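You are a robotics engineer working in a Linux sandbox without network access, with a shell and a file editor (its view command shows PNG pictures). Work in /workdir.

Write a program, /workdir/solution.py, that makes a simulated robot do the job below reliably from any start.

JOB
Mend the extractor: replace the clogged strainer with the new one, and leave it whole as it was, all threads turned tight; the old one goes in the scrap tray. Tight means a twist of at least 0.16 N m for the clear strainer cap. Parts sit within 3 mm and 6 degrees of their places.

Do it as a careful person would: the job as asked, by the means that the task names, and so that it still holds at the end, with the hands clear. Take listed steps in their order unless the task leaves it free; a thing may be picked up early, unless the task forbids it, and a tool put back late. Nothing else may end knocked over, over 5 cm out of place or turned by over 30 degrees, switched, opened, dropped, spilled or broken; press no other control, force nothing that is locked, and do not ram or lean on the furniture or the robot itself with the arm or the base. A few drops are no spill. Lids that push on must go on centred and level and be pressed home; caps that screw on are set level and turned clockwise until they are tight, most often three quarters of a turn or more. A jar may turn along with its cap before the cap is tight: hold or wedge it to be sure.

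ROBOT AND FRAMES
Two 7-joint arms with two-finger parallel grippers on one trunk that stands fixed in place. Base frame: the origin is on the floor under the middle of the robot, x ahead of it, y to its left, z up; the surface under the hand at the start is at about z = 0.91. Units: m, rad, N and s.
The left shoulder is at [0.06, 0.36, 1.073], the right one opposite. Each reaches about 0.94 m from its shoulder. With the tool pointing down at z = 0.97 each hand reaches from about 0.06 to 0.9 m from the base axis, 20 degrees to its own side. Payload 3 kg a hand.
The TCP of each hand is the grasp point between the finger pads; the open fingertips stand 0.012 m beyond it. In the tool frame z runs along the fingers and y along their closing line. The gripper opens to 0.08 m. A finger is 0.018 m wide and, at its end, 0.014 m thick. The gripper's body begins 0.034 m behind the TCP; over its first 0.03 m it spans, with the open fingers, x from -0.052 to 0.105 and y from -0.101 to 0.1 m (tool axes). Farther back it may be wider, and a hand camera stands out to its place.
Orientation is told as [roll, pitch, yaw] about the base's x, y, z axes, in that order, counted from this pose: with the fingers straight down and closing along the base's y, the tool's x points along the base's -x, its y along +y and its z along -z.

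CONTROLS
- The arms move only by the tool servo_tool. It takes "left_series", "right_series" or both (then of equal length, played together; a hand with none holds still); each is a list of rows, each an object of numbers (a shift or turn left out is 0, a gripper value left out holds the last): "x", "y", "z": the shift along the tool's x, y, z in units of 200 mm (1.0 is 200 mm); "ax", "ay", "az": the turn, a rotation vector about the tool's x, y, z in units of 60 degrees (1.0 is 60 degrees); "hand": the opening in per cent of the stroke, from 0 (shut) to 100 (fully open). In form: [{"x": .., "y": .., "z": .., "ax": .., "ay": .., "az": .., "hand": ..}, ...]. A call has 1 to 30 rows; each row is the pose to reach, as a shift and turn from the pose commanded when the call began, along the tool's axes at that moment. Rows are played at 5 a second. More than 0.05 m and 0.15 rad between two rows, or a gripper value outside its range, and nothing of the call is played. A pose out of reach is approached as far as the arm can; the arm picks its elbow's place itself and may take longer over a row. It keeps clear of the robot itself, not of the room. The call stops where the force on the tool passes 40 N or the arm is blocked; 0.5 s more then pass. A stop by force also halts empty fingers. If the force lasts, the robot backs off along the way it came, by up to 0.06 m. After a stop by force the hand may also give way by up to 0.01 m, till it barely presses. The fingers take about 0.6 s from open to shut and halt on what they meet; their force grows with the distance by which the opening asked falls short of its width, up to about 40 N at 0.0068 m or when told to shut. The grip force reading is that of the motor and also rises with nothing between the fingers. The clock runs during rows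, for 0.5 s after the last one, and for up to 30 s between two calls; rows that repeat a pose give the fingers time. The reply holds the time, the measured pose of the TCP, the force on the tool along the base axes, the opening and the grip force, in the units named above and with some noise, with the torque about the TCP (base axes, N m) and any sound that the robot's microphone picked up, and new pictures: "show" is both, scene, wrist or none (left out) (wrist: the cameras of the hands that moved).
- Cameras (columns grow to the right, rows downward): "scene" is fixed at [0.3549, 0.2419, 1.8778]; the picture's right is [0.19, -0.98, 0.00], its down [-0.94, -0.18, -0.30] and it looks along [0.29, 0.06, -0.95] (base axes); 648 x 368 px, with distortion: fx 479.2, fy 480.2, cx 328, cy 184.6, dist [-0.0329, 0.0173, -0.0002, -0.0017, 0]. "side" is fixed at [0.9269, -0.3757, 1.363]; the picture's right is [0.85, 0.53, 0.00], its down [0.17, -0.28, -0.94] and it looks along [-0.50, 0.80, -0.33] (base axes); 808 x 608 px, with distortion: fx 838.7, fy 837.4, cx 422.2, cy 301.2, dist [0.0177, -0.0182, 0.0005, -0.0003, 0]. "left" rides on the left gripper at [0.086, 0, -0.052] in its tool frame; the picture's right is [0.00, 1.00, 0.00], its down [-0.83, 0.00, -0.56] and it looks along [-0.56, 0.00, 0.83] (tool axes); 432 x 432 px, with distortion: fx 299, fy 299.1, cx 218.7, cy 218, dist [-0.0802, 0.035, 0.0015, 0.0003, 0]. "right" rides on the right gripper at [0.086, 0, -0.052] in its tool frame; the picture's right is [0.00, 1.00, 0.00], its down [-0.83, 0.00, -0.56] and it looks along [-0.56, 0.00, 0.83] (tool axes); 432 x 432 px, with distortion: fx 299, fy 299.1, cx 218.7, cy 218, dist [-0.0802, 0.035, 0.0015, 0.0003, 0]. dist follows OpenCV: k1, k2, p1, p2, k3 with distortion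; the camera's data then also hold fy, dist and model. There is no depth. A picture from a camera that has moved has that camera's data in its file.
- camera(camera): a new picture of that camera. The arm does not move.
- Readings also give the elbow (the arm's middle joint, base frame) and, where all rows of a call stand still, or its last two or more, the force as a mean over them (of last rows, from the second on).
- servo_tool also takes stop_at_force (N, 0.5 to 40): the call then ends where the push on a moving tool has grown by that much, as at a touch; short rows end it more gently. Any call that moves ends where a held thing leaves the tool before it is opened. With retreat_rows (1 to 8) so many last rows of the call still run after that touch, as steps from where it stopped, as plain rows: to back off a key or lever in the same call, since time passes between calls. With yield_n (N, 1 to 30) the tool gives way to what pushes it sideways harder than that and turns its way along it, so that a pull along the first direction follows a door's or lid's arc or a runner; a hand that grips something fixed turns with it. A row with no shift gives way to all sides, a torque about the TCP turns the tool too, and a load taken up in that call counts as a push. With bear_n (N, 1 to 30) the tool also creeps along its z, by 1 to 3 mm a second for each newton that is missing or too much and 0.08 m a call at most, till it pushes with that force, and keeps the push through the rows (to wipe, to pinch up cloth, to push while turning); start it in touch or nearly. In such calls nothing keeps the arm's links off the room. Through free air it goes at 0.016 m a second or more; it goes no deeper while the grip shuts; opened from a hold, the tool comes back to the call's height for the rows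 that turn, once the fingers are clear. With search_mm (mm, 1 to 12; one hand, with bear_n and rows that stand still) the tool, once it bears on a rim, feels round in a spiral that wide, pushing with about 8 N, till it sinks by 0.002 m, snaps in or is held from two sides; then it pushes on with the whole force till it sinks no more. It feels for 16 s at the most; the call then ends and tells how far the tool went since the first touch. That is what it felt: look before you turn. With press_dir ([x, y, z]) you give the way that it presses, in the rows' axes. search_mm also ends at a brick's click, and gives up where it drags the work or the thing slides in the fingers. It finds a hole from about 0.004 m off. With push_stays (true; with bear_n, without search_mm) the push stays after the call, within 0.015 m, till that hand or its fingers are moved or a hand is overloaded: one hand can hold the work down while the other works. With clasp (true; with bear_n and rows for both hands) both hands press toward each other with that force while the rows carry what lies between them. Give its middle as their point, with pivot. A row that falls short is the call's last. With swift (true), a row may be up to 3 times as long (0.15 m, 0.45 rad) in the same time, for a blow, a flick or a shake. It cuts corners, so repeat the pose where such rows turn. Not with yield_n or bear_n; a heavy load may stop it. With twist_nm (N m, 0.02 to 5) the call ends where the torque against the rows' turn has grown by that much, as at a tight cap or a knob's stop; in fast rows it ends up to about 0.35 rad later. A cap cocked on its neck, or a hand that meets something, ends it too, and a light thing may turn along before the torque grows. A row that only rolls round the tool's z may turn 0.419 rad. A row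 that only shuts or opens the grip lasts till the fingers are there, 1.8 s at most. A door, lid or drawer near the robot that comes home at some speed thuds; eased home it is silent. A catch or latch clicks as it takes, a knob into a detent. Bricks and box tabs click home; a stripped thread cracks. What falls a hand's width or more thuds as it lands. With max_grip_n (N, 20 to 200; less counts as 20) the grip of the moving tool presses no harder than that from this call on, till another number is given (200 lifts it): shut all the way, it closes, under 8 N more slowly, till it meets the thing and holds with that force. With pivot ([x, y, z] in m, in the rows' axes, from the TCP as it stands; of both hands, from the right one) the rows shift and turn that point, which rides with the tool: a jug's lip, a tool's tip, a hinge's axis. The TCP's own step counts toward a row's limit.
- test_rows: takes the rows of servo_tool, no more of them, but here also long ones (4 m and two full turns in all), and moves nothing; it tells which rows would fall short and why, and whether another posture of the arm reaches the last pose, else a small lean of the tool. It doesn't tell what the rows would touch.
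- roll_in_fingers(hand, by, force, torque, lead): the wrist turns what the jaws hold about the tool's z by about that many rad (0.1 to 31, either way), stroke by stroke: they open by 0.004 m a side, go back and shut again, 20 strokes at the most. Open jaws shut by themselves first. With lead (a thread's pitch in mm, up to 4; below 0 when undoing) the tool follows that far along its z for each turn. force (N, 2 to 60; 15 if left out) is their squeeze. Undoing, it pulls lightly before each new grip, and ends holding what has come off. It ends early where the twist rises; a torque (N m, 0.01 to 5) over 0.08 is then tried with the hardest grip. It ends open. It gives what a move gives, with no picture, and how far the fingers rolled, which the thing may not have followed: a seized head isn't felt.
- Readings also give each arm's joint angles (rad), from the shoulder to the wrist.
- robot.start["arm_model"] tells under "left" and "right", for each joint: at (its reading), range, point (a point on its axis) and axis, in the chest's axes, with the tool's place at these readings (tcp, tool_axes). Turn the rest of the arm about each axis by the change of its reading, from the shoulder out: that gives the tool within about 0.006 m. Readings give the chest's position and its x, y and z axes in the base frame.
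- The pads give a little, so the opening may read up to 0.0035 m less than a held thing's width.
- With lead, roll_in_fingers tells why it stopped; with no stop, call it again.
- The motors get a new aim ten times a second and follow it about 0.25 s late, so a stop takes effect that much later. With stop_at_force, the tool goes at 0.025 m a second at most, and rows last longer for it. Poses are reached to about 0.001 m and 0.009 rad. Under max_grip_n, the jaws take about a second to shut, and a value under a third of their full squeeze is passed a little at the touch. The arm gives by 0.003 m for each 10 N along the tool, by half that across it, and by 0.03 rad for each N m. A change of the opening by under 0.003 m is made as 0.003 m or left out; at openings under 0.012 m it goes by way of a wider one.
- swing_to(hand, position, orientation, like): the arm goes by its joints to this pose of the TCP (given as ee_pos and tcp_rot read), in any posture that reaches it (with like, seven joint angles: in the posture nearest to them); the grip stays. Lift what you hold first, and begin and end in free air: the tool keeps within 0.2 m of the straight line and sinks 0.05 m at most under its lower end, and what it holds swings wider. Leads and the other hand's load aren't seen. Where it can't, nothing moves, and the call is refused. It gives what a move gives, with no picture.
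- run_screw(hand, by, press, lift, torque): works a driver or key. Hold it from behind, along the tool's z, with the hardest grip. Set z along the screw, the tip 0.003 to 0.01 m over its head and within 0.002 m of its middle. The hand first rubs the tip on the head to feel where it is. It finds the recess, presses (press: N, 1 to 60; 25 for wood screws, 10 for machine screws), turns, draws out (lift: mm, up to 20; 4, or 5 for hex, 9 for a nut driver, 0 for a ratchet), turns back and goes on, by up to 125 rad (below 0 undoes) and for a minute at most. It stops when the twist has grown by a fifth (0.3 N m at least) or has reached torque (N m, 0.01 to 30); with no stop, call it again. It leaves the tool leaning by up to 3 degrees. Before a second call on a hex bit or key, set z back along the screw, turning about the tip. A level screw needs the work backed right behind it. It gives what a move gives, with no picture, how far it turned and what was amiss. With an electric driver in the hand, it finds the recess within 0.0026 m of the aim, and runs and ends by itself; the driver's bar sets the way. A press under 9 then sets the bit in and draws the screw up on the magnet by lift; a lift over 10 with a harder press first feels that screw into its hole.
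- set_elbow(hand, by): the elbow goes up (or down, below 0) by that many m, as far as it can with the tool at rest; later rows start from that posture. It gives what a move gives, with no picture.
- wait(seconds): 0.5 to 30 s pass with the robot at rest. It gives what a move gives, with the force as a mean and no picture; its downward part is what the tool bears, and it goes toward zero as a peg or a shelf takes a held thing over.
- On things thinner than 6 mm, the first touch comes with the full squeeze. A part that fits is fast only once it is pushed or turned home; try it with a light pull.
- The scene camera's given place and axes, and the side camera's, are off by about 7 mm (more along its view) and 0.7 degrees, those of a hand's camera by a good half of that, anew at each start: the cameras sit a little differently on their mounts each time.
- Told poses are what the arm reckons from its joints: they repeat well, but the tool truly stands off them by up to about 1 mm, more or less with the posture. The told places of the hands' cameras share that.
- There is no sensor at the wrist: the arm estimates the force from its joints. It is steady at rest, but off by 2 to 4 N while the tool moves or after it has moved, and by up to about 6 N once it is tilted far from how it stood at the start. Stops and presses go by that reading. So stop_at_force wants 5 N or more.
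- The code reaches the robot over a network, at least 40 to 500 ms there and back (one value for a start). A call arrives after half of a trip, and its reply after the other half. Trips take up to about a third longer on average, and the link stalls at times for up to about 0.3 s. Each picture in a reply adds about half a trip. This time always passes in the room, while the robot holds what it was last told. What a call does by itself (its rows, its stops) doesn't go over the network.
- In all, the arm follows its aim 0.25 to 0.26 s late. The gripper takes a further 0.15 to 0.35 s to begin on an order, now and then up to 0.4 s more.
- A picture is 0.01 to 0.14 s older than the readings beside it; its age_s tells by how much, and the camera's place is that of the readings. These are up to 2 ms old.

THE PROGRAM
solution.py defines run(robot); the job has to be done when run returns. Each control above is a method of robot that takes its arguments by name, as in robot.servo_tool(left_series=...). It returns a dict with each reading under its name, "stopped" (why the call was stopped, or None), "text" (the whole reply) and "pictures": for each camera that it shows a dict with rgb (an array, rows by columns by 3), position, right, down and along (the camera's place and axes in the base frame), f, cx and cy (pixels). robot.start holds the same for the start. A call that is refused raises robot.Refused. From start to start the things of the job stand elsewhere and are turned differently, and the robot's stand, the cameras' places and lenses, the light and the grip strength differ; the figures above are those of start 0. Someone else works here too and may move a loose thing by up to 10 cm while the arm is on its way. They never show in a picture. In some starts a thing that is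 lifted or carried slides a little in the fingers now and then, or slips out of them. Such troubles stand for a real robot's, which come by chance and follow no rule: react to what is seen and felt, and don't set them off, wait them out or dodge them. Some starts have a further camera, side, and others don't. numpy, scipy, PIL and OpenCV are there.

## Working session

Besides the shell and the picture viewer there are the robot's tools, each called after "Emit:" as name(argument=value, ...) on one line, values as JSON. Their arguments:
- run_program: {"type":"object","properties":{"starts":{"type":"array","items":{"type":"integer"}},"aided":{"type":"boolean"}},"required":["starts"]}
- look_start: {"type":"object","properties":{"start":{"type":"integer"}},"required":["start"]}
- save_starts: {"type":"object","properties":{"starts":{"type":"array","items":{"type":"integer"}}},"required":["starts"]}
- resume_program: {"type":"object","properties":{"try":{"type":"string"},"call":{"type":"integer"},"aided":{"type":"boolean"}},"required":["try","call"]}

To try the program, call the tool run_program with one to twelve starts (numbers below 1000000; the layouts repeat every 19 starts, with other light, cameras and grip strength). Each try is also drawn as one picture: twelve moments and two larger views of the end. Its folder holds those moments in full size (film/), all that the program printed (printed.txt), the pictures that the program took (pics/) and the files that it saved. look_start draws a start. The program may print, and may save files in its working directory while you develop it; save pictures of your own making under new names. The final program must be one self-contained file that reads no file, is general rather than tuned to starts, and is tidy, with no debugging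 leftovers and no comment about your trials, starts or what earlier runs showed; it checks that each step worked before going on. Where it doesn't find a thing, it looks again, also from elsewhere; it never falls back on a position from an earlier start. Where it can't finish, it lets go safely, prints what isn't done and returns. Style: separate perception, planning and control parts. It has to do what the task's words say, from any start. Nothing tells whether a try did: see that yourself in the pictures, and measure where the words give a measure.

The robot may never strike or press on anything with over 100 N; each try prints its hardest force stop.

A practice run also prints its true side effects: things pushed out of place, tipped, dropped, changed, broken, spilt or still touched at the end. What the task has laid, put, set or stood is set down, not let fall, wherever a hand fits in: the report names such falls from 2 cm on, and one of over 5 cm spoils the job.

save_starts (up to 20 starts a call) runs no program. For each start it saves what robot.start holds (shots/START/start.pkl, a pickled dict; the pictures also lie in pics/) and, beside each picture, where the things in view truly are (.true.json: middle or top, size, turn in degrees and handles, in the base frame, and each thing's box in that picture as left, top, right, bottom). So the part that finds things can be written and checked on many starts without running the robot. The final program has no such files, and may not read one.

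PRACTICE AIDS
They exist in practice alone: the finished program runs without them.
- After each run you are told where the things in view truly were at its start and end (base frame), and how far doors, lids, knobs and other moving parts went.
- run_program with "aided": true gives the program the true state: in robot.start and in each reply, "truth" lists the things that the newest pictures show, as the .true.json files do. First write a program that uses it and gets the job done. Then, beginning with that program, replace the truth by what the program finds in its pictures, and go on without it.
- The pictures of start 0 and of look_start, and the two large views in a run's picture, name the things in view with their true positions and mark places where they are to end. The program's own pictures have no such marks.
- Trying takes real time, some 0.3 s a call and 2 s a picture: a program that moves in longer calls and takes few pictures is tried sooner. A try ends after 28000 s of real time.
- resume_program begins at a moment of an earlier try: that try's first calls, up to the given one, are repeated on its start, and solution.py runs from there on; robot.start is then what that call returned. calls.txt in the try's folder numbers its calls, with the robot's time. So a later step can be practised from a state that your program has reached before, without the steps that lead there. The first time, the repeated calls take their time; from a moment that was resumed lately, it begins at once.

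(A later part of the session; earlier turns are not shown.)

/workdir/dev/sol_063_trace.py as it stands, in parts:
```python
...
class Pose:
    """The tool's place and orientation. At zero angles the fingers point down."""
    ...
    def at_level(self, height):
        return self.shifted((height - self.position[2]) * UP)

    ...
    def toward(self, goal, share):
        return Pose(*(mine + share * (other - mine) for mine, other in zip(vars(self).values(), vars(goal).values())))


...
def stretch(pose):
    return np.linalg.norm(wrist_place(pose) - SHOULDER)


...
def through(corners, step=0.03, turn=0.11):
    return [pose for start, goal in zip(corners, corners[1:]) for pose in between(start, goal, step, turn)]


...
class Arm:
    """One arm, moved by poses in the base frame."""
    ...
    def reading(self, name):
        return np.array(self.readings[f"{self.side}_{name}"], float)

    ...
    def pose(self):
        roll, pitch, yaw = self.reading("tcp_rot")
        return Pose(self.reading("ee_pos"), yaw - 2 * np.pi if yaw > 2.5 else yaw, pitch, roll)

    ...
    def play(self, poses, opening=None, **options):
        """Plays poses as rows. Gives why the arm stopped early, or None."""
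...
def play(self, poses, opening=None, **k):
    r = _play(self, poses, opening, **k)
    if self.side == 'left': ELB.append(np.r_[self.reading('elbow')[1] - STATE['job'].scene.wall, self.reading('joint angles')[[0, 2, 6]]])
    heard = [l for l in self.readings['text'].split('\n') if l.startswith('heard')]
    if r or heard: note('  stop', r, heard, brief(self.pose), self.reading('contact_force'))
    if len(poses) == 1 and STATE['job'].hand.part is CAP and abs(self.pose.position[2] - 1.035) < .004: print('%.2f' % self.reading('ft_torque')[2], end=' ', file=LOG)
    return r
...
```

```bash
cd /workdir && cat src/p0_head.py; cat dev/trace.py; ls runs | tail -15
```

```text
"""Replaces the extractor's clogged strainer with the new one and screws the clear cap back on."""
from contextlib import suppress
from dataclasses import dataclass, field, replace
from itertools import chain, combinations, cycle, islice, product

import cv2
import numpy as np
from scipy import ndimage
from scipy.optimize import least_squares
from scipy.spatial.transform import Rotation

# ---------------------------------------------------------------------------------------------------------
# Sizes (m) and geometry
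# ---------------------------------------------------------------------------------------------------------

COUNTER_HEIGHT = 0.91
DECK = 0.075                 # over the counter: the extractor's top, on which the strainer stands
CAP_SEAT = 0.085             # the rim of the tight cap
NECK_TOP = 0.101
TANK_TOP = 0.108
TRAY_FLOOR = 0.004
TRAY_RIM = 0.025
TRAY_HALF = np.array([0.055, 0.045])
BODY_MIDDLE, BODY_HALF = 0.043, np.array([0.085, 0.060])      # from the neck's axis toward the tank
TANK_MIDDLE, TANK_HALF = 0.083, np.array([0.037, 0.051])
WALL_DISTANCE = 0.168        # from the neck's axis: the extractor's far end and a little more
THREAD_LEAD = 0.004 / (2 * np.pi)
UP = np.array([0.0, 0.0, 1.0])


def unit(vectors):
    return vectors / np.maximum(np.linalg.norm(vectors, axis=-1, keepdims=True), 1e-12)


def lattice(*ranges):
    return np.stack(np.meshgrid(*ranges, indexing="ij"), -1).reshape(-1, len(ranges))


def span(half, step):
    count = int(round(half / step))
    return np.arange(-count, count + 1) * step


def at_height(xy, height):
    return np.concatenate([xy, np.broadcast_to(np.asarray(height)[..., None], xy.shape[:-1] + (1,))], -1)


def heading(angle):
    return np.stack([np.cos(angle), np.sin(angle), np.zeros_like(angle)], -1)


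def angle_between(a, b):
    return float(np.arccos(np.clip(a @ b, -1, 1)))


def wrapped(angle):
    return (angle + np.pi) % (2 * np.pi) - np.pi


@dataclass
class Footprint:
    """Where a flat-bottomed thing stands on the counter, and how it is turned."""
    xy: np.ndarray
    yaw: float

    def to_base(self, local):
        c, s = np.cos(self.yaw), np.sin(self.yaw)
        return self.xy + np.asarray(local) @ np.array([[c, s], [-s, c]])

    def to_local(self, xy):
        c, s = np.cos(self.yaw), np.sin(self.yaw)
        return (xy - self.xy) @ np.array([[c, -s], [s, c]])


@dataclass
class Placement:
    """A round part's middle and the direction from its foot to its top."""
    centre: np.ndarray
    axis: np.ndarray

    @property
    def tilt(self):
        return angle_between(self.axis, UP)

    @property
    def azimuth(self):
        return np.arctan2(self.axis[1], self.axis[0])


@dataclass
class Pose:
    """The tool's place and orientation. At zero angles the fingers point down."""
    position: np.ndarray
    yaw: float = 0.0
    pitch: float = 0.0
    roll: float = 0.0

    @property
    def axes(self):
        return Rotation.from_euler("xyz", [self.roll, self.pitch, self.yaw]).as_matrix() * [-1, 1, -1]

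    def shifted(self, shift):
        return replace(self, position=self.position + shift)

    def at_level(self, height):
        return self.shifted((height - self.position[2]) * UP)

    def to_base(self, points):
        return self.position + points @ self.axes.T

    def turn_from(self, other):
        return abs(self.yaw - other.yaw) + abs(self.pitch - other.pitch)

    def toward(self, goal, share):
        return Pose(*(mine + share * (other - mine) for mine, other in zip(vars(self).values(), vars(goal).values())))


@dataclass
class Hold:
    """A part's middle between the fingers, and how far its top leans toward the camera, in the tool's frame."""
    x: float
    z: float
    lean: float

    def placement(self, pose):
        return Placement(pose.to_base([self.x, 0, self.z]), pose.axes @ [np.sin(self.lean), 0, -np.cos(self.lean)])

    def pose_for(self, centre, yaw, tilt=0.0):
        """The tool's pose that puts the part's middle there, with its top tilted toward the yaw's heading."""
        pose = Pose(np.zeros(3), yaw, wrapped(self.lean + tilt))
        return pose.shifted(centre - self.placement(pose).centre)

    @staticmethod
    def of(placement, pose):
        centre, axis = (placement.centre - pose.position) @ pose.axes, placement.axis @ pose.axes
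        return Hold(centre[0], centre[2], np.arctan2(axis[0], -axis[2]))


@dataclass
class Scene:
    """What is known of the workplace."""
    counter: float = COUNTER_HEIGHT
    wall: float = np.inf             # the y that nothing may pass, left of the extractor
    extractor: Footprint = None      # origin on the neck's axis, x toward the tank
    tray: Footprint = None
    parts: dict = field(default_factory=dict)           # placements of the parts whose place is known
    lost: dict = field(default_factory=dict)            # where the parts that are being sought were last seen
    taken: list = field(default_factory=list)           # the axes of parts as they were picked up
    bare: tuple = None               # bare points of the counter, and the bare radius round each

    def on_neck(self, part, foot):
        """A part upright on the neck's axis, with its foot that high over the counter."""
        return Placement(at_height(self.extractor.xy, self.counter + foot + part.height / 2), UP)

    def level(self, xy):
        """The height on which a thing would rest there."""
        local = self.extractor.to_local(xy)
        height = DECK * (np.abs(local - [BODY_MIDDLE, 0]) < BODY_HALF).all(-1)
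        height = np.where((np.abs(local - [TANK_MIDDLE, 0]) < TANK_HALF).all(-1), TANK_TOP, height)
        return self.counter + np.where(self.in_tray(xy), TRAY_FLOOR, height)

    def in_tray(self, xy):
        return (np.abs(self.tray.to_local(xy)) < TRAY_HALF).all(-1)

    def may_hold_part(self, xy):
        """Whether a part may have come to rest there: by the things of the job, or where the counter was bare."""
        if not self.bare or min(np.linalg.norm(xy - thing.xy) for thing in (self.extractor, self.tray)) < 0.18:
            return True
        points, room = self.bare
        return (room - np.linalg.norm(points - xy, axis=1)).max() > 0.02

    def off_neck(self, placement):
        return np.linalg.norm(placement.centre[:2] - self.extractor.xy)

    def lose_track(self, part):
        self.lost[part] = self.parts.pop(part).centre

    def note(self, part, placement):
        self.lost.pop(part, None)
        self.parts[part] = placement

    def move_extractor(self, footprint):
        """Takes a new place for the extractor, and for the parts in or on its neck."""
        for part, placement in self.parts.items():
            if self.off_neck(placement) < 0.01:
                self.parts[part] = replace(placement, centre=at_height(footprint.xy, placement.centre[2]))
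        self.extractor = footprint
import sys, time, traceback, pickle, functools
np.set_printoptions(precision=4, suppress=True, linewidth=200)
LOG = open('log.txt', 'w', buffering=1)
STATE = {}; ELB = []
def note(*a): print('%6.1f' % STATE['job'].arm.readings.get('clock', 0), *a, file=LOG)
def brief(v):
    if isinstance(v, Sighting): return 'S(%.2f %s tilt %.0f az %.0f)' % (v.score, v.placement.centre, np.degrees(v.placement.tilt), np.degrees(v.placement.azimuth))
    if isinstance(v, Pose): return 'P(%s y%.2f p%.2f)' % (v.position, v.yaw, v.pitch)
    if isinstance(v, Part): return v.name
    if isinstance(v, View): return 'view'
    if isinstance(v, (list, tuple)): return '[%d: %s]' % (len(v), ' '.join(brief(x) for x in v[:2]))
    if isinstance(v, float): return '%.4f' % v
    return str(v)[:90] if isinstance(v, (np.ndarray, str, bool, int, Footprint)) or v is None else ''
def traced(f, name, extra=None):
    @functools.wraps(f)
    def g(*a, **k):
        t = time.time()
        try: r = f(*a, **k)
        except Setback as e:
            note(name, 'SETBACK', e); raise
        note(name, ' '.join(brief(x) for x in a if isinstance(x, Part)), '->', brief(r), extra(a[0]) if extra else '', '(%.0fs)' % (time.time() - t)); return r
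    return g
def hs(h):
    a = h.arm
    return '| %s w %.4f F %s Tz %.2f %s' % (brief(a.pose), a.opening, a.reading('contact_force').round(1), a.reading('ft_torque')[2], 'hold %.4f %.4f %.3f foot %.4f' % (h.hold.x, h.hold.z, h.hold.lean, h.foot_height) if h.part else '')
for n in ('find_extractor', 'set_down_poses', 'find_tray', 'fit_near', 'fit_held', 'fit_freely', 'search_part', 'calibrate_mount', 'turn_extractor', 'free_spots'):
    globals()[n] = traced(globals()[n], n)
for n in ('first_reached', 'grip', 'release', 'check_hold', 'lift', 'lower', 'feel_for_opening', 'cap_is_free', 'start_thread', 'nip_up', 'regrip_cap', 'recover', 'shift', 'let_go_below'):
    setattr(Hand, n, traced(getattr(Hand, n), n, hs))
_play = Arm.play
def play(self, poses, opening=None, **k):
    r = _play(self, poses, opening, **k)
    if self.side == 'left': ELB.append(np.r_[self.reading('elbow')[1] - STATE['job'].scene.wall, self.reading('joint angles')[[0, 2, 6]]])
    heard = [l for l in self.readings['text'].split('\n') if l.startswith('heard')]
    if r or heard: note('  stop', r, heard, brief(self.pose), self.reading('contact_force'))
    if len(poses) == 1 and STATE['job'].hand.part is CAP and abs(self.pose.position[2] - 1.035) < .004: print('%.2f' % self.reading('ft_torque')[2], end=' ', file=LOG)
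    return r
Arm.play = play
_unwind = Arm.unwind
class Spy:
    def __init__(self, arm): self.arm, self.real, self.Refused = arm, arm.robot, arm.robot.Refused
    def swing_to(self, **k):
        r = self.real.swing_to(**k)
        note('  unwind', self.arm.reading('joint angles').round(2), '->', np.round(r['left_joint angles'], 2), brief(self.arm.pose), r['stopped']); return r
def unwind(self):
    spy = self.robot = Spy(self)
    try: _unwind(self)
    finally: self.robot = spy.real
Arm.unwind = unwind
def run(robot):
    job = STATE['job'] = Job(robot)
    if 'prepare_test' in globals(): prepare_test(robot, job)
    t = time.time()
    try: job.run()
    except SystemExit: pass
    except Exception:
        traceback.print_exc(file=LOG); print(traceback.format_exc()[-600:])
    note('elbow-wall, j1, j3, j7: min', np.nanmin(np.where(np.isfinite(ELB), ELB, np.nan), 0), 'max', np.max(ELB, 0))
    if job.scene.bare: pickle.dump((job.scene.bare, job.scene.extractor.xy, job.scene.tray.xy), open('bare.pkl', 'wb'))
    note('end', '%.0fs real' % (time.time() - t))
059_start538
060_start531
060_start538
061_start531
062_start538
063_start541
063_start542
063_start543
063_start544
063_start545
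063_start546
063_start547
063_start548
063_start549
063_start550
```

```bash
cd /workdir && cut -c1-230 runs/063_start544/log.txt | head -120; cat runs/063_start544/printed.txt
```

```text
   0.0 find_extractor  -> Footprint(xy=array([0.4437, 0.5012]), yaw=np.float64(3.072))  (0s)
   6.1 find_extractor  -> Footprint(xy=array([0.3292, 0.5127]), yaw=np.float64(0.0))  (0s)
  11.7   unwind [ 0.09 -0.91 -0.46  2.61 -0.37  1.4  -1.44] -> [-0.23 -0.83 -0.22  2.62 -0.17  1.34 -1.64] P([0.3297 0.5122 1.1303] y-1.30 p0.01) None
  30.6   unwind [-1.1  -0.91  0.45  2.61  0.35  1.4   0.96] -> [-0.77 -0.82  0.2   2.62  0.15  1.34  1.17] P([0.3291 0.513  1.1302] y1.84 p0.00) None
  34.5 fit_near flange with cap -> S(0.11 [0.3459 0.4904 1.0082] tilt 0 az 117)  (1s)
  34.5 calibrate_mount  -> [2: [-0.0006  0.001   0.0071  0.0009 -0.0017  0.0048] S(0.11 [0.3464 0.4902 1.0075] tilt 0 az 0)]  (4s)
  40.1 recover  -> None | P([0.3299 0.5119 1.0851] y1.30 p0.00) w 0.0802 F [ 0.1 -0.2  0.4] Tz 0.20  (3s)
  40.1 find_extractor  -> Footprint(xy=array([0.427 , 0.4923]), yaw=np.float64(1.6))  (0s)
  45.5 find_extractor  -> Footprint(xy=array([0.4168, 0.4934]), yaw=np.float64(1.4450000000000003))  (0s)
  69.0 fit_near flange with cap -> S(0.83 [0.4293 0.4921 1.0156] tilt 0 az -178)  (1s)
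  69.0 calibrate_mount  -> [2: [-0.0007  0.0011  0.0058  0.0016  0.0004 -0.0008] S(0.83 [0.4293 0.4921 1.0158] tilt 0 az 0)]  (2s)
  69.0 turn_extractor  -> Footprint(xy=array([0.4293, 0.4921]), yaw=np.float64(1.55))  (0s)
  78.8 find_tray  -> Footprint(xy=array([0.3101, 0.3383]), yaw=np.float64(0.373))  (0s)
  78.8 search_part new strainer -> [2: S(0.86 [0.3085 0.4823 0.9381] tilt 0 az -164) S(0.66 [0.7604 0.2811 0.9383] tilt 0 az -77)]  (1s)
  78.8 first_reached  -> P([0.4293 0.4921 1.0288] y1.50 p0.00) | P([0.3315 0.2719 1.2206] y0.00 p0.11) w 0.0802 F [0.2 1.8 0.1] Tz 0.09  (2s)
  85.5 fit_near cap -> S(0.69 [0.4292 0.4919 1.0209] tilt 0 az -165)  (0s)
  87.8 fit_near cap -> S(0.68 [0.4293 0.4917 1.0213] tilt 0 az -150)  (0s)
  96.6 fit_near cap -> S(0.61 [0.4291 0.491  1.0208] tilt 0 az 166)  (0s)
 100.4 grip cap -> None | P([0.4295 0.4907 1.029 ] y1.50 p-0.00) w 0.0490 F [ 0.8 -1.5  0.1] Tz -0.02 hold -0.0009 0.0077 -0.002 foot 0.0855 (5s)
 102.4 cap_is_free  -> False | P([0.4295 0.4907 1.029 ] y1.50 p-0.00) w 0.0490 F [ 0.5 -1.7  0.6] Tz 0.00 hold -0.0009 0.0077 -0.002 foot 0.0855 (4s)
 114.9 regrip_cap  -> None | P([0.4294 0.4919 1.0347] y-1.20 p0.00) w 0.0490 F [ 0.  -0.6  0.3] Tz 0.05 hold 0.0000 0.0135 0.000 foot 0.0855 (10s)
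-0.07  122.6 cap_is_free  -> False | P([0.4295 0.4916 1.0368] y1.50 p0.00) w 0.0490 F [-0.1  0.1 -1.2] Tz -0.07 hold 0.0000 0.0135 0.000 foot 0.0876 (4s)
 136.8 regrip_cap  -> None | P([0.4295 0.4917 1.0352] y-1.21 p0.00) w 0.0490 F [0.1 0.5 1.9] Tz -0.02 hold 0.0000 0.0114 0.000 foot 0.0880 (12s)
0.00  144.5 cap_is_free  -> False | P([0.4296 0.4919 1.0369] y1.49 p0.00) w 0.0490 F [-1.6 -0.1 -1.7] Tz 0.00 hold 0.0000 0.0114 0.000 foot 0.0897 (4s)
 158.7 regrip_cap  -> None | P([0.4296 0.4913 1.0352] y-1.19 p0.00) w 0.0490 F [ 0.7 -0.5 -0.2] Tz 0.00 hold 0.0000 0.0093 0.000 foot 0.0901 (13s)
-0.23  166.3 cap_is_free  -> False | P([0.4295 0.4918 1.0368] y1.51 p-0.00) w 0.0490 F [-0.4  3.  -0.6] Tz -0.23 hold 0.0000 0.0093 0.000 foot 0.0917 (3s)
 180.2 regrip_cap  -> None | P([0.4298 0.4911 1.0349] y-1.20 p0.00) w 0.0490 F [0.  0.5 0.4] Tz 0.04 hold 0.0000 0.0080 0.000 foot 0.0911 (11s)
-0.12  187.9 cap_is_free  -> False | P([0.4295 0.4924 1.0368] y1.51 p0.01) w 0.0490 F [-1.5  3.3 -0.8] Tz -0.12 hold 0.0000 0.0080 0.000 foot 0.0930 (3s)
 201.5 regrip_cap  -> None | P([0.4293 0.4916 1.0369] y-1.20 p-0.01) w 0.0494 F [ 3.3  1.  -0.5] Tz -0.19 hold 0.0000 0.0080 0.000 foot 0.0931 (12s)
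 208.2 cap_is_free  -> True | P([0.4294 0.4913 1.0417] y1.50 p-0.01) w 0.0490 F [-0.2  0.8 -1.9] Tz 0.02 hold 0.0000 0.0080 0.000 foot 0.0979 (2s)
 212.1 lift  -> None | P([0.4296 0.4911 1.0755] y1.50 p-0.01) w 0.0494 F [-0.1  1.5 -1.7] Tz -0.09 hold 0.0000 0.0080 0.000 foot 0.1317 (5s)
 212.1 free_spots cap -> [8: [0.4613 0.3641] [0.5133 0.3761]]  (0s)
 212.1 set_down_poses cap -> [44: P([0.4613 0.3641 0.9438] y1.30 p0.00) P([0.5573 0.4081 0.9438] y0.10 p0.00)]  (1s)
 212.1 first_reached  -> P([0.4613 0.3641 0.9438] y1.30 p0.00) | P([0.4296 0.4911 1.0755] y1.50 p-0.01) w 0.0494 F [-0.1  1.5 -1.7] Tz -0.09 hold 0.0000 0.0080 0.000 foot 0.1317 (1s)
 224.3 fit_held cap -> S(0.56 [0.4598 0.3646 0.9683] tilt 1 az 58)  (1s)
 224.3 check_hold  -> view | P([0.4609 0.3642 0.9772] y1.30 p0.00) w 0.0494 F [-0.8  1.7 -0.4] Tz 0.11 hold 0.0000 0.0080 0.000 foot 0.0334 (2s)
 231.9   stop stopped in row 19 (left hand): the force on the tool changed by as much as was asked; the commanded pose now lies on the row's line, as far along as the tool got [] P([0.4611 0.3636 0.9448] y1.30 p-0.01) [-0.6  2.1  
 231.9 lower  -> 0.0010 | P([0.4611 0.3636 0.9448] y1.30 p-0.01) w 0.0494 F [-0.6  2.1  1.1] Tz 0.24 hold 0.0000 0.0080 0.000 foot 0.0010 (26s)
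 233.5 fit_near cap -> S(0.67 [0.46   0.3632 0.9367] tilt 0 az -142)  (0s)
 235.2 release  -> None | P([0.4612 0.3638 0.9995] y1.30 p-0.00) w 0.0733 F [-1.2  1.6 -1. ] Tz 0.00  (3s)
 235.2 fit_near cap -> S(0.80 [0.4603 0.3636 0.9357] tilt 0 az -16)  (0s)
 235.2 first_reached  -> P([0.4293 0.4921 1.0308] y0.90 p0.00) | P([0.4612 0.3638 0.9995] y1.30 p-0.00) w 0.0733 F [-1.2  1.6 -1. ] Tz 0.00  (1s)
 238.2   unwind [-0.53 -0.55  0.45  2.4   0.24  1.25  1.08] -> [-0.19 -0.5   0.16  2.41  0.08  1.22  1.22] P([0.4615 0.3641 1.1314] y1.30 p-0.01) None
 242.6 fit_near clogged strainer -> S(0.70 [0.4283 0.4912 1.0141] tilt 0 az 14)  (0s)
 244.8 fit_near clogged strainer -> S(0.54 [0.428  0.4911 1.0141] tilt 0 az 8)  (0s)
 253.8 fit_near clogged strainer -> S(0.50 [0.4294 0.4926 1.0133] tilt 0 az 57)  (0s)
 258.3 grip clogged strainer -> None | P([0.428 0.491 1.031] y0.90 p-0.00) w 0.0266 F [-0.4 -0.4 -0.4] Tz 0.00 hold -0.0001 0.0169 -0.002 foot 0.0753 (4s)
 262.1 lift  -> None | P([0.4285 0.4913 1.0652] y0.90 p-0.00) w 0.0266 F [-0.5  0.1 -2.7] Tz 0.02 hold -0.0001 0.0169 -0.002 foot 0.1095 (4s)
 262.1 set_down_poses clogged strainer -> [17: P([0.31   0.3383 0.9597] y0.20 p-0.00) P([0.31   0.3384 0.9597] y-0.10 p-0.00)]  (0s)
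 262.1 first_reached  -> P([0.31   0.3383 0.9597] y0.20 p-0.00) | P([0.4285 0.4913 1.0652] y0.90 p-0.00) w 0.0266 F [-0.5  0.1 -2.7] Tz 0.02 hold -0.0001 0.0169 -0.002 foot 0.1095 (0s)
 274.6 fit_held clogged strainer -> S(0.62 [0.3119 0.3383 0.9858] tilt 1 az 33)  (1s)
 274.6 check_hold  -> view | P([0.3097 0.3381 1.004 ] y0.20 p0.00) w 0.0266 F [-1.   0.3  0.6] Tz 0.04 hold -0.0022 0.0182 -0.012 foot 0.0471 (1s)
 274.6 find_tray  -> Footprint(xy=array([0.3063, 0.3365]), yaw=np.float64(0.40900000000000003))  (0s)
 274.6 set_down_poses clogged strainer -> [17: P([0.304  0.336  0.9609] y0.20 p-0.01) P([0.3039 0.3367 0.9609] y-0.10 p-0.01)]  (0s)
 274.6 first_reached  -> P([0.304  0.336  0.9609] y0.20 p-0.01) | P([0.3097 0.3381 1.004 ] y0.20 p0.00) w 0.0266 F [-1.   0.3  0.6] Tz 0.04 hold -0.0022 0.0182 -0.012 foot 0.0471 (1s)
 277.1   stop stopped in row 4 (left hand): the arm was blocked (forearm on something outside); the commanded pose is now the measured one [] P([0.3047 0.3374 0.9939] y0.20 p-0.01) [-0.6 -2.  -0.7]
 277.1 lower SETBACK the arm stopped: stopped in row 4 (left hand): the arm was blocked (forearm on something outside); the commanded pose is now the measured one
 279.3 recover  -> None | P([0.3047 0.3378 0.9947] y0.20 p-0.01) w 0.0266 F [-0.3 -1.5 -1.4] Tz -0.05 hold -0.0022 0.0182 -0.012 foot 0.0378 (2s)
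 282.2   stop stopped in row 3 (left hand): the arm was blocked (forearm on something outside); the commanded pose is now the measured one [] P([0.3045 0.3385 1.0181] y0.21 p-0.01) [-0.3 -0.8 -2.2]
 282.2 set_down_poses clogged strainer -> [17: P([0.304  0.336  0.9609] y0.20 p-0.01) P([0.3039 0.3367 0.9609] y-0.10 p-0.01)]  (0s)
 282.2 first_reached  -> P([0.3041 0.3374 0.9609] y-0.40 p-0.01) | P([0.3045 0.3385 1.0181] y0.21 p-0.01) w 0.0266 F [-0.3 -0.8 -2.2] Tz 0.08 hold -0.0022 0.0182 -0.012 foot 0.0612 (0s)
 284.4   stop stopped in row 6 (left hand): the arm was blocked (forearm on something outside); the commanded pose is now the measured one [] P([0.304  0.3387 1.0051] y-0.07 p-0.01) [ 0.3 -0.6 -0.9]
 286.6 recover  -> None | P([0.304  0.3387 1.0051] y-0.07 p-0.01) w 0.0266 F [ 0.4 -0.6 -0.8] Tz 0.10 hold -0.0022 0.0182 -0.012 foot 0.0482 (2s)
 288.5   stop stopped in row 3 (left hand): the arm was blocked (forearm on something outside); the commanded pose is now the measured one [] P([0.304  0.3393 1.0253] y-0.06 p-0.01) [ 0.2 -0.2 -1.1]
 288.5 set_down_poses clogged strainer -> [17: P([0.304  0.336  0.9609] y0.20 p-0.01) P([0.3039 0.3367 0.9609] y-0.10 p-0.01)]  (0s)
 288.5 first_reached  -> P([0.3047 0.3348 0.9609] y0.80 p-0.01) | P([0.304  0.3393 1.0253] y-0.06 p-0.01) w 0.0266 F [ 0.2 -0.2 -1.1] Tz 0.07 hold -0.0022 0.0182 -0.012 foot 0.0684 (0s)
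 292.3 fit_held clogged strainer -> S(0.61 [0.3058 0.3371 0.9872] tilt 0 az -146)  (1s)
 292.3 check_hold  -> view | P([0.3047 0.3347 1.0049] y0.79 p-0.01) w 0.0266 F [-0.8 -0.9  0.5] Tz -0.06 hold -0.0022 0.0182 -0.012 foot 0.0480 (1s)
 292.3 find_tray  -> Footprint(xy=array([0.3093, 0.3348]), yaw=np.float64(0.382))  (0s)
 292.3 set_down_poses clogged strainer -> [17: P([0.3069 0.3343 0.9609] y0.20 p-0.01) P([0.3069 0.3351 0.9609] y-0.10 p-0.01)]  (0s)
 292.3 first_reached  -> P([0.3076 0.3331 0.9609] y0.80 p-0.01) | P([0.3047 0.3347 1.0049] y0.79 p-0.01) w 0.0266 F [-0.8 -0.9  0.5] Tz -0.06 hold -0.0022 0.0182 -0.012 foot 0.0480 (1s)
 294.9   stop stopped in row 3 (left hand): the arm was blocked (forearm on something outside); the commanded pose is now the measured one [] P([0.3058 0.3357 0.9947] y0.80 p-0.01) [ 0.4 -0.2  0.7]
 294.9 lower SETBACK the arm stopped: stopped in row 3 (left hand): the arm was blocked (forearm on something outside); the commanded pose is now the measured one
 297.2 recover  -> None | P([0.3057 0.3356 0.9948] y0.80 p-0.01) w 0.0266 F [ 0.4 -0.3  0.7] Tz 0.10 hold -0.0022 0.0182 -0.012 foot 0.0379 (2s)
 299.5   stop stopped in row 3 (left hand): the arm was blocked (forearm on something outside); the commanded pose is now the measured one [] P([0.3055 0.3366 1.0188] y0.80 p-0.01) [ 0.7 -1.6  0. ]
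 299.5 set_down_poses clogged strainer -> [17: P([0.3069 0.3343 0.9609] y0.20 p-0.01) P([0.3069 0.3351 0.9609] y-0.10 p-0.01)]  (0s)
 299.5 first_reached  -> P([0.308  0.3368 0.9609] y-1.00 p-0.01) | P([0.3055 0.3366 1.0188] y0.80 p-0.01) w 0.0266 F [ 0.7 -1.6  0. ] Tz 0.09 hold -0.0022 0.0182 -0.012 foot 0.0619 (0s)
 303.6   stop stopped in row 6 (left hand): the arm was blocked (forearm on something outside); the commanded pose is now the measured one [] P([0.3044 0.3385 1.0021] y0.46 p-0.01) [-1.1  0.3  1.3]
 305.8 recover  -> None | P([0.3045 0.3384 1.0021] y0.46 p-0.01) w 0.0266 F [-0.9 -0.1  0.9] Tz -0.06 hold -0.0022 0.0182 -0.012 foot 0.0452 (2s)
 309.3   stop stopped in row 3 (left hand): the arm was blocked (forearm on something outside); the commanded pose is now the measured one [] P([0.3035 0.3399 1.1315] y0.42 p0.01) [ 1.6 -0.6 -1.7]
 309.3 set_down_poses clogged strainer -> [17: P([0.3069 0.3343 0.9609] y0.20 p-0.01) P([0.3069 0.3351 0.9609] y-0.10 p-0.01)]  (0s)
 309.3 first_reached  -> P([0.3089 0.3324 0.9609] y1.40 p-0.01) | P([0.3035 0.3399 1.1315] y0.42 p0.01) w 0.0266 F [ 1.6 -0.6 -1.7] Tz -0.17 hold -0.0022 0.0182 -0.012 foot 0.1746 (0s)
 317.4 fit_held clogged strainer -> S(0.60 [0.3087 0.3369 0.9863] tilt 0 az 108)  (1s)
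 317.4 check_hold  -> view | P([0.3089 0.3332 1.0043] y1.40 p-0.01) w 0.0266 F [-1.1  0.5  1.7] Tz -0.10 hold -0.0022 0.0182 -0.012 foot 0.0474 (1s)
 317.4 find_tray  -> Footprint(xy=array([0.3088, 0.3381]), yaw=np.float64(0.42700000000000005))  (0s)
 317.4 set_down_poses clogged strainer -> [17: P([0.3064 0.3377 0.9609] y0.20 p-0.01) P([0.3064 0.3384 0.9609] y-0.10 p-0.01)]  (0s)
 317.4 first_reached  -> P([0.3088 0.3406 0.9609] y-1.60 p-0.01) | P([0.3089 0.3332 1.0043] y1.40 p-0.01) w 0.0266 F [-1.1  0.5  1.7] Tz -0.10 hold -0.0022 0.0182 -0.012 foot 0.0474 (1s)
 322.6   stop stopped in row 11 (left hand): the arm was blocked (forearm on something outside); the commanded pose is now the measured one [] P([0.3085 0.3359 0.9944] y0.54 p-0.01) [-0.7 -1.8  0.8]
 322.6 lower SETBACK the arm stopped: stopped in row 11 (left hand): the arm was blocked (forearm on something outside); the commanded pose is now the measured one
 324.8 recover  -> None | P([0.3085 0.3358 0.9944] y0.54 p-0.01) w 0.0266 F [-0.7 -1.8  0.8] Tz -0.02 hold -0.0022 0.0182 -0.012 foot 0.0375 (2s)
 328.2   stop stopped in row 4 (left hand): the arm was blocked (forearm on something outside); the commanded pose is now the measured one [] P([0.3065 0.338  1.1309] y0.50 p0.01) [-0.8  0.4  0.4]
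 328.2 free_spots clogged strainer -> [8: [0.5573 0.4081] [0.5933 0.4481]]  (0s)
 328.2 set_down_poses clogged strainer -> [25: P([0.5549 0.4079 0.9569] y0.10 p-0.01) P([0.5912 0.4469 0.9569] y0.50 p-0.01)]  (1s)
 328.2 first_reached  -> P([0.5549 0.4079 0.9569] y0.10 p-0.01) | P([0.3065 0.338  1.1309] y0.50 p0.01) w 0.0266 F [-0.8  0.4  0.4] Tz -0.02 hold -0.0022 0.0182 -0.012 foot 0.1740 (1s)
 346.1 fit_held clogged strainer -> S(0.62 [0.5582 0.4083 0.9731] tilt 0 az -155)  (1s)
 346.1 check_hold  -> view | P([0.5554 0.4077 0.9912] y0.10 p-0.02) w 0.0266 F [-1.7  0.6 -1.1] Tz 0.12 hold -0.0022 0.0182 -0.012 foot 0.0343 (1s)
 353.6   stop stopped in row 20 (left hand): the force on the tool changed by as much as was asked; the commanded pose now lies on the row's line, as far along as the tool got [] P([0.5547 0.4077 0.9559] y0.10 p-0.01) [0.8 0.8 1.4
 353.6 lower  -> -0.0010 | P([0.5547 0.4077 0.9559] y0.10 p-0.01) w 0.0266 F [0.8 0.8 1.4] Tz 0.11 hold -0.0022 0.0182 -0.012 foot -0.0010 (26s)
 355.5 fit_near clogged strainer -> S(0.68 [0.5571 0.4083 0.9377] tilt 1 az -1)  (0s)
 357.2 release  -> None | P([0.5547 0.4078 1.0108] y0.10 p-0.01) w 0.0505 F [ 0.9 -0.4 -1.4] Tz 0.12  (3s)
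 357.2 fit_near clogged strainer -> S(0.64 [0.5566 0.408  0.9372] tilt 0 az -167)  (0s)
 359.3 elbow-wall, j1, j3, j7: min [-0.5071 -1.105  -1.606  -1.508 ] max [-0.099  1.52   0.602  1.81 ]
 359.3 end 375s real
Setback: the cap was not seen well enough.
Setback: the arm stopped: stopped in row 4 (left hand): the arm was blocked (forearm on something outside); the commanded pose is now the measured one.
Setback: the arm stopped: stopped in row 6 (left hand): the arm was blocked (forearm on something outside); the commanded pose is now the measured one.
Setback: the arm stopped: stopped in row 3 (left hand): the arm was blocked (forearm on something outside); the commanded pose is now the measured one.
Setback: the arm stopped: stopped in row 6 (left hand): the arm was blocked (forearm on something outside); the commanded pose is now the measured one.
Setback: the arm stopped: stopped in row 11 (left hand): the arm was blocked (forearm on something outside); the commanded pose is now the measured one.
Not done: putting the clogged strainer in the tray; putting the new strainer in; screwing the cap on.
```

```bash
cd /workdir && for i in 541 542 543 544 545 546 547 548 549 550; do echo $i $(grep elbow-wall runs/063_start$i/log.txt); done; head -5 runs/063_start544/calls.txt | cut -c1-300; ls runs/063_start544
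```

```text
541 465.4 elbow-wall, j1, j3, j7: min [-0.27 -0.237 -0.222 -1.662] max [-0.2152 0.206 0.112 1.689 ]
542 481.4 elbow-wall, j1, j3, j7: min [-0.2686 -0.182 -0.257 -1.688 ] max [-0.2267 0.248 0.091 1.691 ]
543 582.2 elbow-wall, j1, j3, j7: min [-0.3306 -0.316 -0.496 -1.607 ] max [-0.1624 0.838 0.318 1.778 ]
544 359.3 elbow-wall, j1, j3, j7: min [-0.5071 -1.105 -1.606 -1.508 ] max [-0.099 1.52 0.602 1.81 ]
545 495.7 elbow-wall, j1, j3, j7: min [-0.2459 -0.215 -0.22 -1.55 ] max [-0.1665 0.234 0.19 1.738 ]
546 545.6 elbow-wall, j1, j3, j7: min [-0.3058 -0.208 -0.311 -1.552 ] max [-0.1726 0.476 0.15 1.723 ]
547 474.0 elbow-wall, j1, j3, j7: min [-0.2313 -0.117 -0.159 -1.607 ] max [-0.1837 0.236 0.169 1.78 ]
548 470.8 elbow-wall, j1, j3, j7: min [-0.2427 -0.22 -0.25 -1.553 ] max [-0.1729 0.246 0.173 1.749 ]
549 481.1 elbow-wall, j1, j3, j7: min [-0.2539 -0.195 -0.286 -1.562 ] max [-0.1748 0.283 0.136 1.731 ]
550 645.2 elbow-wall, j1, j3, j7: min [-0.2708 -0.209 -0.347 -1.602 ] max [-0.1728 0.384 0.155 1.724 ]
1 3.0 s servo_tool
2 3.2 s camera
3 6.1 s servo_tool
4 6.2 s camera
5 10.3 s servo_tool
bare.pkl
calls.txt
film
film.png
log.txt
pics
printed.txt
solution.py
```

```bash
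cd /workdir && awk '$2>230 && $2<285' runs/063_start544/calls.txt; cat dev/x_par.py dev/x_res.py dev/t_swing.py; cat build.py; ls runs | grep -E "start(12|31|202|221|316|411|506|525)$"
```

```text
118 231.9 s servo_tool
119 233.5 s servo_tool
120 233.7 s camera
121 235.2 s servo_tool
122 235.4 s camera
123 236.3 s test_rows
124 238.2 s servo_tool
125 239.7 s swing_to
126 242.6 s servo_tool
127 242.7 s camera
128 244.8 s servo_tool
129 245.0 s camera
130 246.2 s servo_tool
131 247.4 s servo_tool
132 251.7 s servo_tool
133 252.8 s servo_tool
134 253.8 s servo_tool
135 254.0 s camera
136 257.0 s servo_tool
137 258.3 s servo_tool
138 260.4 s servo_tool
139 262.1 s servo_tool
140 262.4 s test_rows
141 274.6 s servo_tool
142 274.7 s camera
143 275.6 s test_rows
144 277.1 s servo_tool
145 279.3 s wait
146 282.2 s servo_tool
147 282.4 s test_rows
148 284.4 s servo_tool
RUN='060_start538'; SKIP=1; PARTS={NEW:[.568,.268,.938],OLD:[.68,.441,1.013]}; LOST={CAP:[.582,.47,.935]}
import re
def prepare_test(robot, job):
    sc = job.scene; log = open('/workdir/runs/%s/log.txt' % RUN).read()
    m = re.search(r'calibrate_mount  -> \[2: \[(.*?)\] S\(\S+ \[(.*?)\]', log)
    job.arm.mount_error = np.array(m.group(1).split(), float)
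    sc.bare, neck, tray = pickle.load(open('/workdir/runs/%s/bare.pkl' % RUN, 'rb'))
    sc.counter = float(m.group(2).split()[2]) - .105; sc.extractor = Footprint(neck, 1.57); sc.wall = neck[1] + .168
    sc.tray = Footprint(tray, float(re.search(r'find_tray.*yaw=np.float64\(([-\d.]+)', log).group(1)))
    sc.parts = {p: Placement(np.array(v), UP) for p, v in PARTS.items()}; sc.lost = {p: np.array(v) for p, v in LOST.items()}
    for n in ['prepare', 'take_cap_off', 'discard_old_strainer', 'insert_new_strainer'][:SKIP]: setattr(job, n, lambda: None)
import pickle, re, sys, glob, numpy as np
from scipy.spatial.transform import Rotation as R
np.set_printoptions(precision=3, suppress=True, linewidth=200)
m=pickle.load(open(sorted(glob.glob('/workdir/shots/*/start.pkl'))[0],'rb'))['arm_model']['left']
def fk(q):
    p=np.array(m['tcp'],float)
    for i in range(6,-1,-1):
        a=np.array(m['axis'][i]); o=np.array(m['point'][i]); p=o+R.from_rotvec(a/np.linalg.norm(a)*(q[i]-m['at'][i])).apply(p-o)
    return p+[0,0,1.073]
for f in sys.argv[1:]:
  for l in open(f):
    g=re.search(r'unwind \[(.*?)\] -> \[(.*?)\] (.*)',l)
    if g:
        a,b=(np.array(x.split(),float) for x in g.groups()[:2])
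        d=np.array([fk(a+s*(b-a))-fk(a) for s in np.linspace(0,1,21)])
        print('j3 %.2f->%.2f j2 %.2f'%(a[2],b[2],a[1]),'dev min',d.min(0),'max',d.max(0),g.group(3)[:48])
import glob,sys
s='\n\n'.join(open(f).read().strip('\n')+'\n' for f in sorted(glob.glob('/workdir/src/p*.py')))
for extra in sys.argv[1:]: s+='\n\n'+open(extra).read()
open('/workdir/solution.py','w').write(s); compile(s,'solution.py','exec'); print(len(s.split('\n')),'lines; longest',max(map(len,s.split('\n'))))
009_start12
013_start202
020_start316
035_start411
038_start411
040_start506
049_start411
050_start411
051_start525
```

```bash
cd /workdir && for d in runs/*; do n=${d##*start}; if [ $((n % 19)) -eq 12 ]; then echo $d $(grep -h elbow-wall $d/log.txt 2>/dev/null); grep -h "unwind" $d/log.txt 2>/dev/null | cut -c1-200; fi; done; cat src/p3_scene.py
```

```text
runs/009_start12
runs/013_start202
runs/020_start316 578.5 elbow-wall, j1, j3, j7: min [-0.583 -1.265 -0.426 -1.993] max [-0.2423 0.138 0.988 1.412 ]
runs/035_start411 1248.2 elbow-wall, j1, j3, j7: min [-0.6158 -1.515 -1.185 -1.637 ] max [-0.1968 1.115 1.086 1.902 ]
runs/038_start411 1466.3 elbow-wall, j1, j3, j7: min [-0.5869 -0.117 -2.847 -2.15 ] max [-0.2368 2.789 0.038 1.908 ]
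runs/040_start506
runs/049_start411 1000.4 elbow-wall, j1, j3, j7: min [-0.6229 -1.932 -0.857 -2.327 ] max [-0.1638 0.805 1.637 1.702 ]
 320.4   unwind [-1.39 -1.14  0.68  2.6   0.68  1.52 -0.86] -> [-0.89 -0.9   0.38  2.64  0.35  1.29 -0.53] P([0.3551 0.4848 1.1309] y0.19 p-0.09) None
 362.2   unwind [-0.94 -1.25  0.7   2.66  0.48  1.47  0.87] -> [-0.45 -0.98  0.4   2.69  0.09  1.33  1.27] P([0.3483 0.3864 1.1308] y1.50 p-0.25) None
 376.9   unwind [ 0.33 -1.32 -0.58  2.69 -0.57  1.7  -1.71] -> [-0.18 -1.1  -0.3   2.73 -0.27  1.49 -2.09] P([0.2632 0.5006 1.1301] y-1.80 p0.01) None
 473.6   unwind [-1.9  -1.    1.3   1.89  0.73  1.58 -1.74] -> [-0.17 -0.03  0.07  1.94 -0.2   1.33 -1.04] P([0.5842 0.4512 1.1301] y-0.99 p0.22) None
 589.1   unwind [ 0.77 -0.26 -0.82  2.1  -0.2   1.23 -1.47] -> [ 0.07 -0.18 -0.18  2.11 -0.04  1.2  -1.6 ] P([0.5593 0.4215 1.1307] y-1.50 p0.00) None
 693.9   unwind [ 0.68 -0.51 -0.69  2.3  -0.33  1.27 -1.94] -> [ 0.13 -0.4  -0.22  2.32 -0.1   1.22 -2.14] P([0.4906 0.4151 1.1313] y-2.10 p-0.00) None
 720.3   unwind [-0.34 -0.66  0.49  2.5   0.05  1.16  1.25] -> [ 0.03 -0.58  0.18  2.5  -0.17  1.18  1.44] P([0.4419 0.3131 1.1306] y1.20 p-0.26) None
 733.9   unwind [ 0.79 -0.51 -0.56  2.35 -0.28  1.26 -1.71] -> [ 0.34 -0.43 -0.17  2.35 -0.08  1.22 -1.89] P([0.4761 0.3008 1.1309] y-2.10 p-0.00) None
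 758.7   unwind [-0.13 -0.54  0.48  2.41 -0.    1.21  1.5 ] -> [ 0.25 -0.48  0.16  2.4  -0.19  1.22  1.66] P([0.4439 0.2291 1.1304] y1.20 p-0.25) None
 985.2   unwind [ 0.19 -0.59 -0.45  2.43 -0.25  1.26 -0.44] -> [-0.19 -0.53 -0.13  2.43 -0.07  1.23 -0.61] P([0.4282 0.4915 1.1309] y-0.33 p-0.00) None
runs/050_start411 1001.8 elbow-wall, j1, j3, j7: min [-0.5658 -1.384 -0.871 -2.173 ] max [-0.1488 0.852 0.684 1.698 ]
 318.6   unwind [-1.38 -1.14  0.68  2.6   0.68  1.52 -0.86] -> [-1.02 -0.94  0.47  2.64  0.43  1.33 -0.61] P([0.3551 0.4847 1.1308] y0.19 p-0.09) None
 326.4   unwind [-0.86 -1.07  0.44  2.36  0.28  1.96 -0.59] -> [-0.48 -0.96  0.26  2.38  0.15  1.89 -0.31] P([0.2819 0.362  1.2306] y-0.00 p0.20) None
 364.9   unwind [-0.7  -1.1   0.57  2.68  0.29  1.36  1.08] -> [-0.38 -0.96  0.35  2.7   0.04  1.32  1.32] P([0.3488 0.387  1.1301] y1.50 p-0.25) None
 379.1   unwind [ 0.38 -1.35 -0.6   2.68 -0.59  1.73 -1.67] -> [ 0.07 -1.18 -0.45  2.71 -0.41  1.57 -1.91] P([0.2631 0.5    1.1301] y-1.80 p-0.00) None
 415.6   unwind [ 0.29 -1.2  -0.49  2.66 -0.42  1.82  0.19] -> [-0.08 -1.07 -0.28  2.68 -0.26  1.7  -0.08] P([0.2415 0.4728 1.1311] y0.11 p0.20) None
 508.7   unwind [ 0.29 -0.06 -0.47  1.98 -0.03  1.22 -1.66] -> [-0.16 -0.06 -0.03  1.98 -0.    1.22 -1.68] P([0.591  0.4623 1.1306] y-1.50 p0.00) None
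 617.6   unwind [ 0.54 -0.18 -0.61  2.08 -0.11  1.21 -2.13] -> [ 0.07 -0.15 -0.18  2.08 -0.03  1.21 -2.19] P([0.5685 0.4184 1.1306] y-2.10 p0.00) None
 724.5   unwind [ 0.63 -0.5  -0.65  2.31 -0.31  1.26 -1.96] -> [ 0.23 -0.4  -0.32  2.32 -0.14  1.22 -2.11] P([0.4908 0.414  1.1303] y-2.10 p0.01) None
 753.0   unwind [-0.24 -0.63  0.4   2.5  -0.01  1.17  1.3 ] -> [ 0.07 -0.58  0.14  2.49 -0.18  1.18  1.45] P([0.4411 0.3126 1.1307] y1.20 p-0.25) None
 766.1   unwind [ 0.84 -0.53 -0.6   2.34 -0.3   1.26 -1.7 ] -> [ 0.47 -0.44 -0.28  2.35 -0.13  1.23 -1.85] P([0.4761 0.3008 1.1303] y-2.10 p-0.01) None
 793.3   unwind [-0.03 -0.52  0.4   2.41 -0.06  1.2   1.56] -> [ 0.26 -0.48  0.16  2.4  -0.19  1.22  1.67] P([0.4446 0.2286 1.1306] y1.21 p-0.25) None
 984.9   unwind [ 0.24 -0.61 -0.49  2.43 -0.28  1.27 -0.43] -> [-0.17 -0.53 -0.15  2.44 -0.08  1.23 -0.62] P([0.4277 0.4912 1.1308] y-0.34 p-0.01) None
runs/051_start525
runs/063_start544 359.3 elbow-wall, j1, j3, j7: min [-0.5071 -1.105 -1.606 -1.508 ] max [-0.099 1.52 0.602 1.81 ]
  11.7   unwind [ 0.09 -0.91 -0.46  2.61 -0.37  1.4  -1.44] -> [-0.23 -0.83 -0.22  2.62 -0.17  1.34 -1.64] P([0.3297 0.5122 1.1303] y-1.30 p0.01) None
  30.6   unwind [-1.1  -0.91  0.45  2.61  0.35  1.4   0.96] -> [-0.77 -0.82  0.2   2.62  0.15  1.34  1.17] P([0.3291 0.513  1.1302] y1.84 p0.00) None
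 238.2   unwind [-0.53 -0.55  0.45  2.4   0.24  1.25  1.08] -> [-0.19 -0.5   0.16  2.41  0.08  1.22  1.22] P([0.4615 0.3641 1.1314] y1.30 p-0.01) None
MIN_EXTRACTOR_SCORE = 0.35
MIN_TRAY_SCORE = 0.6


def channels(view):
    return cv2.split(cv2.GaussianBlur(view.rgb.astype(np.float32), (0, 0), 1.0))


def teal_mask(view):
    red, green, blue = channels(view)
    return ((green + blue > 2.9 * red + 10) & (blue > 0.85 * green) & (blue < 1.55 * green)).astype(np.float32)


def red_mask(view):
    red, green, blue = channels(view)
    return ((red > 1.75 * green + 5) & (red > 1.75 * blue + 5)).astype(np.float32)


def rectangle_border(half, step):
    along, across = span(half[0], step), span(half[1], step)
    return np.vstack([lattice(along, [-half[1], half[1]]), lattice([-half[0], half[0]], across)])


def extractor_pattern():
    """Groups of points that are teal (+) or not (-); of a point at several heights one must be not."""
    deck = lattice(np.arange(-0.036, 0.041, 0.0126), span(0.054, 0.012))
    deck = deck[np.linalg.norm(deck, axis=1) > 0.031]
    flange = 0.021 * heading(np.arange(0, 6.2, 0.4))[:, :2]
    lid = lattice(span(0.028, 0.028), span(0.042, 0.021)) + [TANK_MIDDLE, 0]
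    around = rectangle_border(BODY_HALF + 0.006, 0.015) + [BODY_MIDDLE, 0]
    beside_tank = lattice(TANK_MIDDLE + span(0.03, 0.01), [-0.058, 0.058])
    return ((1.0, deck, [DECK]), (0.4, beside_tank, [DECK - 0.006]), (-0.35, flange, [DECK + 0.008]),
            (-0.3, lid, [TANK_TOP]), (-0.6, around, [0.005, DECK]))


def tray_pattern():
    rim = np.vstack([rectangle_border(TRAY_HALF - 0.005, 0.012), lattice(span(0.03, 0.03), span(0.025, 0.025))])
    return (1.0, rim, [TRAY_RIM]), (-1.0, rectangle_border(TRAY_HALF + 0.004, 0.012), [0.0, TRAY_RIM])


def match_pattern(view, mask, pattern, poses, counter):
    """Scores rows of x, y, yaw by how well the pattern's points agree with the mask."""
    score = np.zeros(len(poses))
    c, s = np.cos(poses[:, 2:]), np.sin(poses[:, 2:])
    for weight, points, heights in pattern:
        xy = np.stack([poses[:, :1] + c * points[:, 0] - s * points[:, 1],
                       poses[:, 1:2] + s * points[:, 0] + c * points[:, 1]], -1)
        values = []
        for height in heights:
            pixels = view.project(at_height(xy, counter + height))
            values.append(np.where(view.shows(pixels), sample(mask, pixels), 0.5))
        score += weight * np.min(values, 0).mean(1)
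    return score


def find_footprint(view, mask, pattern, counter, height, turn):
    """The best match of a pattern near the mask's biggest patches: (score, Footprint or None)."""
    _, _, stats, middles = cv2.connectedComponentsWithStats(
        cv2.morphologyEx(mask.astype(np.uint8), cv2.MORPH_CLOSE, np.ones((7, 7))))
    mask = cv2.GaussianBlur(mask, (0, 0), 1.5)
    best = (0.0, None)
    for label in 1 + np.argsort(-stats[1:, cv2.CC_STAT_AREA])[:3]:
        middle = view.on_level(middles[label], counter + height)[0]
        area = stats[label, cv2.CC_STAT_AREA] * (np.linalg.norm(middle - view.position) / view.focal[0]) ** 2
        if not 0.0015 < area < 0.06 or middle[0] < 0.1 or np.linalg.norm(middle[:2]) > 1.3:
            continue
        poses = lattice(span(0.08, 0.01), span(0.08, 0.01), np.arange(0, turn, 0.2)) + [*middle[:2], 0]
        for step in (0.004, 0.0015, None):
            scores = match_pattern(view, mask, pattern, poses, counter)
            pose = poses[scores.argmax()]
            if step:
                poses = pose + lattice(span(3 * step, step), span(3 * step, step), span(54 * step, 18 * step))
        if scores.max() > best[0]:
            best = (scores.max(), Footprint(pose[:2], pose[2]))
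    return best


def find_extractor(view, counter):
    """The extractor's footprint, or None. One view may mistake the side on which the tank stands."""
    score, found = find_footprint(view, teal_mask(view), extractor_pattern(), counter, 0.055, 2 * np.pi)
    return found if score > MIN_EXTRACTOR_SCORE else None


def turn_extractor(views, neck, counter):
    """The footprint round a known neck that agrees best with all the views."""
    poses = lattice(neck[:1], neck[1:], np.arange(0, 2 * np.pi, 0.01))
    scores = sum(match_pattern(view, cv2.GaussianBlur(teal_mask(view), (0, 0), 3), extractor_pattern(), poses, counter)
                 for view in views)
    return Footprint(neck, poses[scores.argmax(), 2])


def find_tray(view, counter):
    score, found = find_footprint(view, red_mask(view), tray_pattern(), counter, 0.015, np.pi)
    return found if score > MIN_TRAY_SCORE else None


def counter_mask(view):
    """The biggest smooth grey patch in the picture."""
    gx, gy = gradients(view, 2.0)
    red, green, blue = (np.log(channel + 5) for channel in channels(view))
    grey = (np.abs(red - green - 0.05) < 0.2) & (np.abs(green - blue - 0.04) < 0.2)
    smooth = (grey & ((gx * gx + gy * gy).sum(-1) < 0.085 ** 2)).astype(np.uint8)
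    count, labels, stats, _ = cv2.connectedComponentsWithStats(cv2.erode(smooth, np.ones((5, 5))), connectivity=4)
    if count < 2:
        return smooth
    patch = labels == 1 + stats[1:, cv2.CC_STAT_AREA].argmax()
    return cv2.dilate(patch.astype(np.uint8), np.ones((5, 5)))


def bare_counter(views, around, counter):
    """Points of the counter that the overviews show bare, and the bare radius round each."""
    step = 0.004
    offsets = span(0.45, step)
    points = at_height(lattice(offsets, offsets) + around, counter)
    bare = np.zeros(len(points), bool)
    for view in views:
        pixels = view.project(points)
        bare |= view.shows(pixels) & (sample(counter_mask(view).astype(np.float32), pixels) > 0.5)
    specks, _ = ndimage.label(~bare.reshape(len(offsets), -1))
    bare = (np.bincount(specks.ravel()) < 8)[specks] | (specks == 0)
    room = ndimage.distance_transform_edt(bare).ravel() * step
    return points[room > 0, :2], room[room > 0]
```

```bash
cd /workdir && cat > dev/x_probe.py <<'EOF'
def run(robot):
    arm = Arm(robot, 'left')
    def show(tag): print(tag, arm.pose.position.round(3), 'y%.2f' % arm.pose.yaw, arm.reading('joint angles').round(2), 'elbow', arm.reading('elbow').round(3), 'stretch %.3f' % stretch(arm.pose))
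    np.set_printoptions(suppress=True, linewidth=200)
    show('start')
    a = arm.pose; b = Pose(np.array([.3097, .3381, 1.065]), .2)
    for s in (.25, .5, .75, 1.):
        print(arm.play(through([arm.pose, a.toward(b, s)], .012), stop_at_force=12) or '', end=''); show('across')
    for z in (1.045, 1.025, 1.004):
        print(arm.play(through([arm.pose, b.at_level(z)], .012), stop_at_force=12) or '', end=''); show('down')
    m = robot.start.get('arm_model')
    print(m and m['left'])
EOF
python3 build.py dev/x_probe.py
```

```text
1847 lines; longest 195
```

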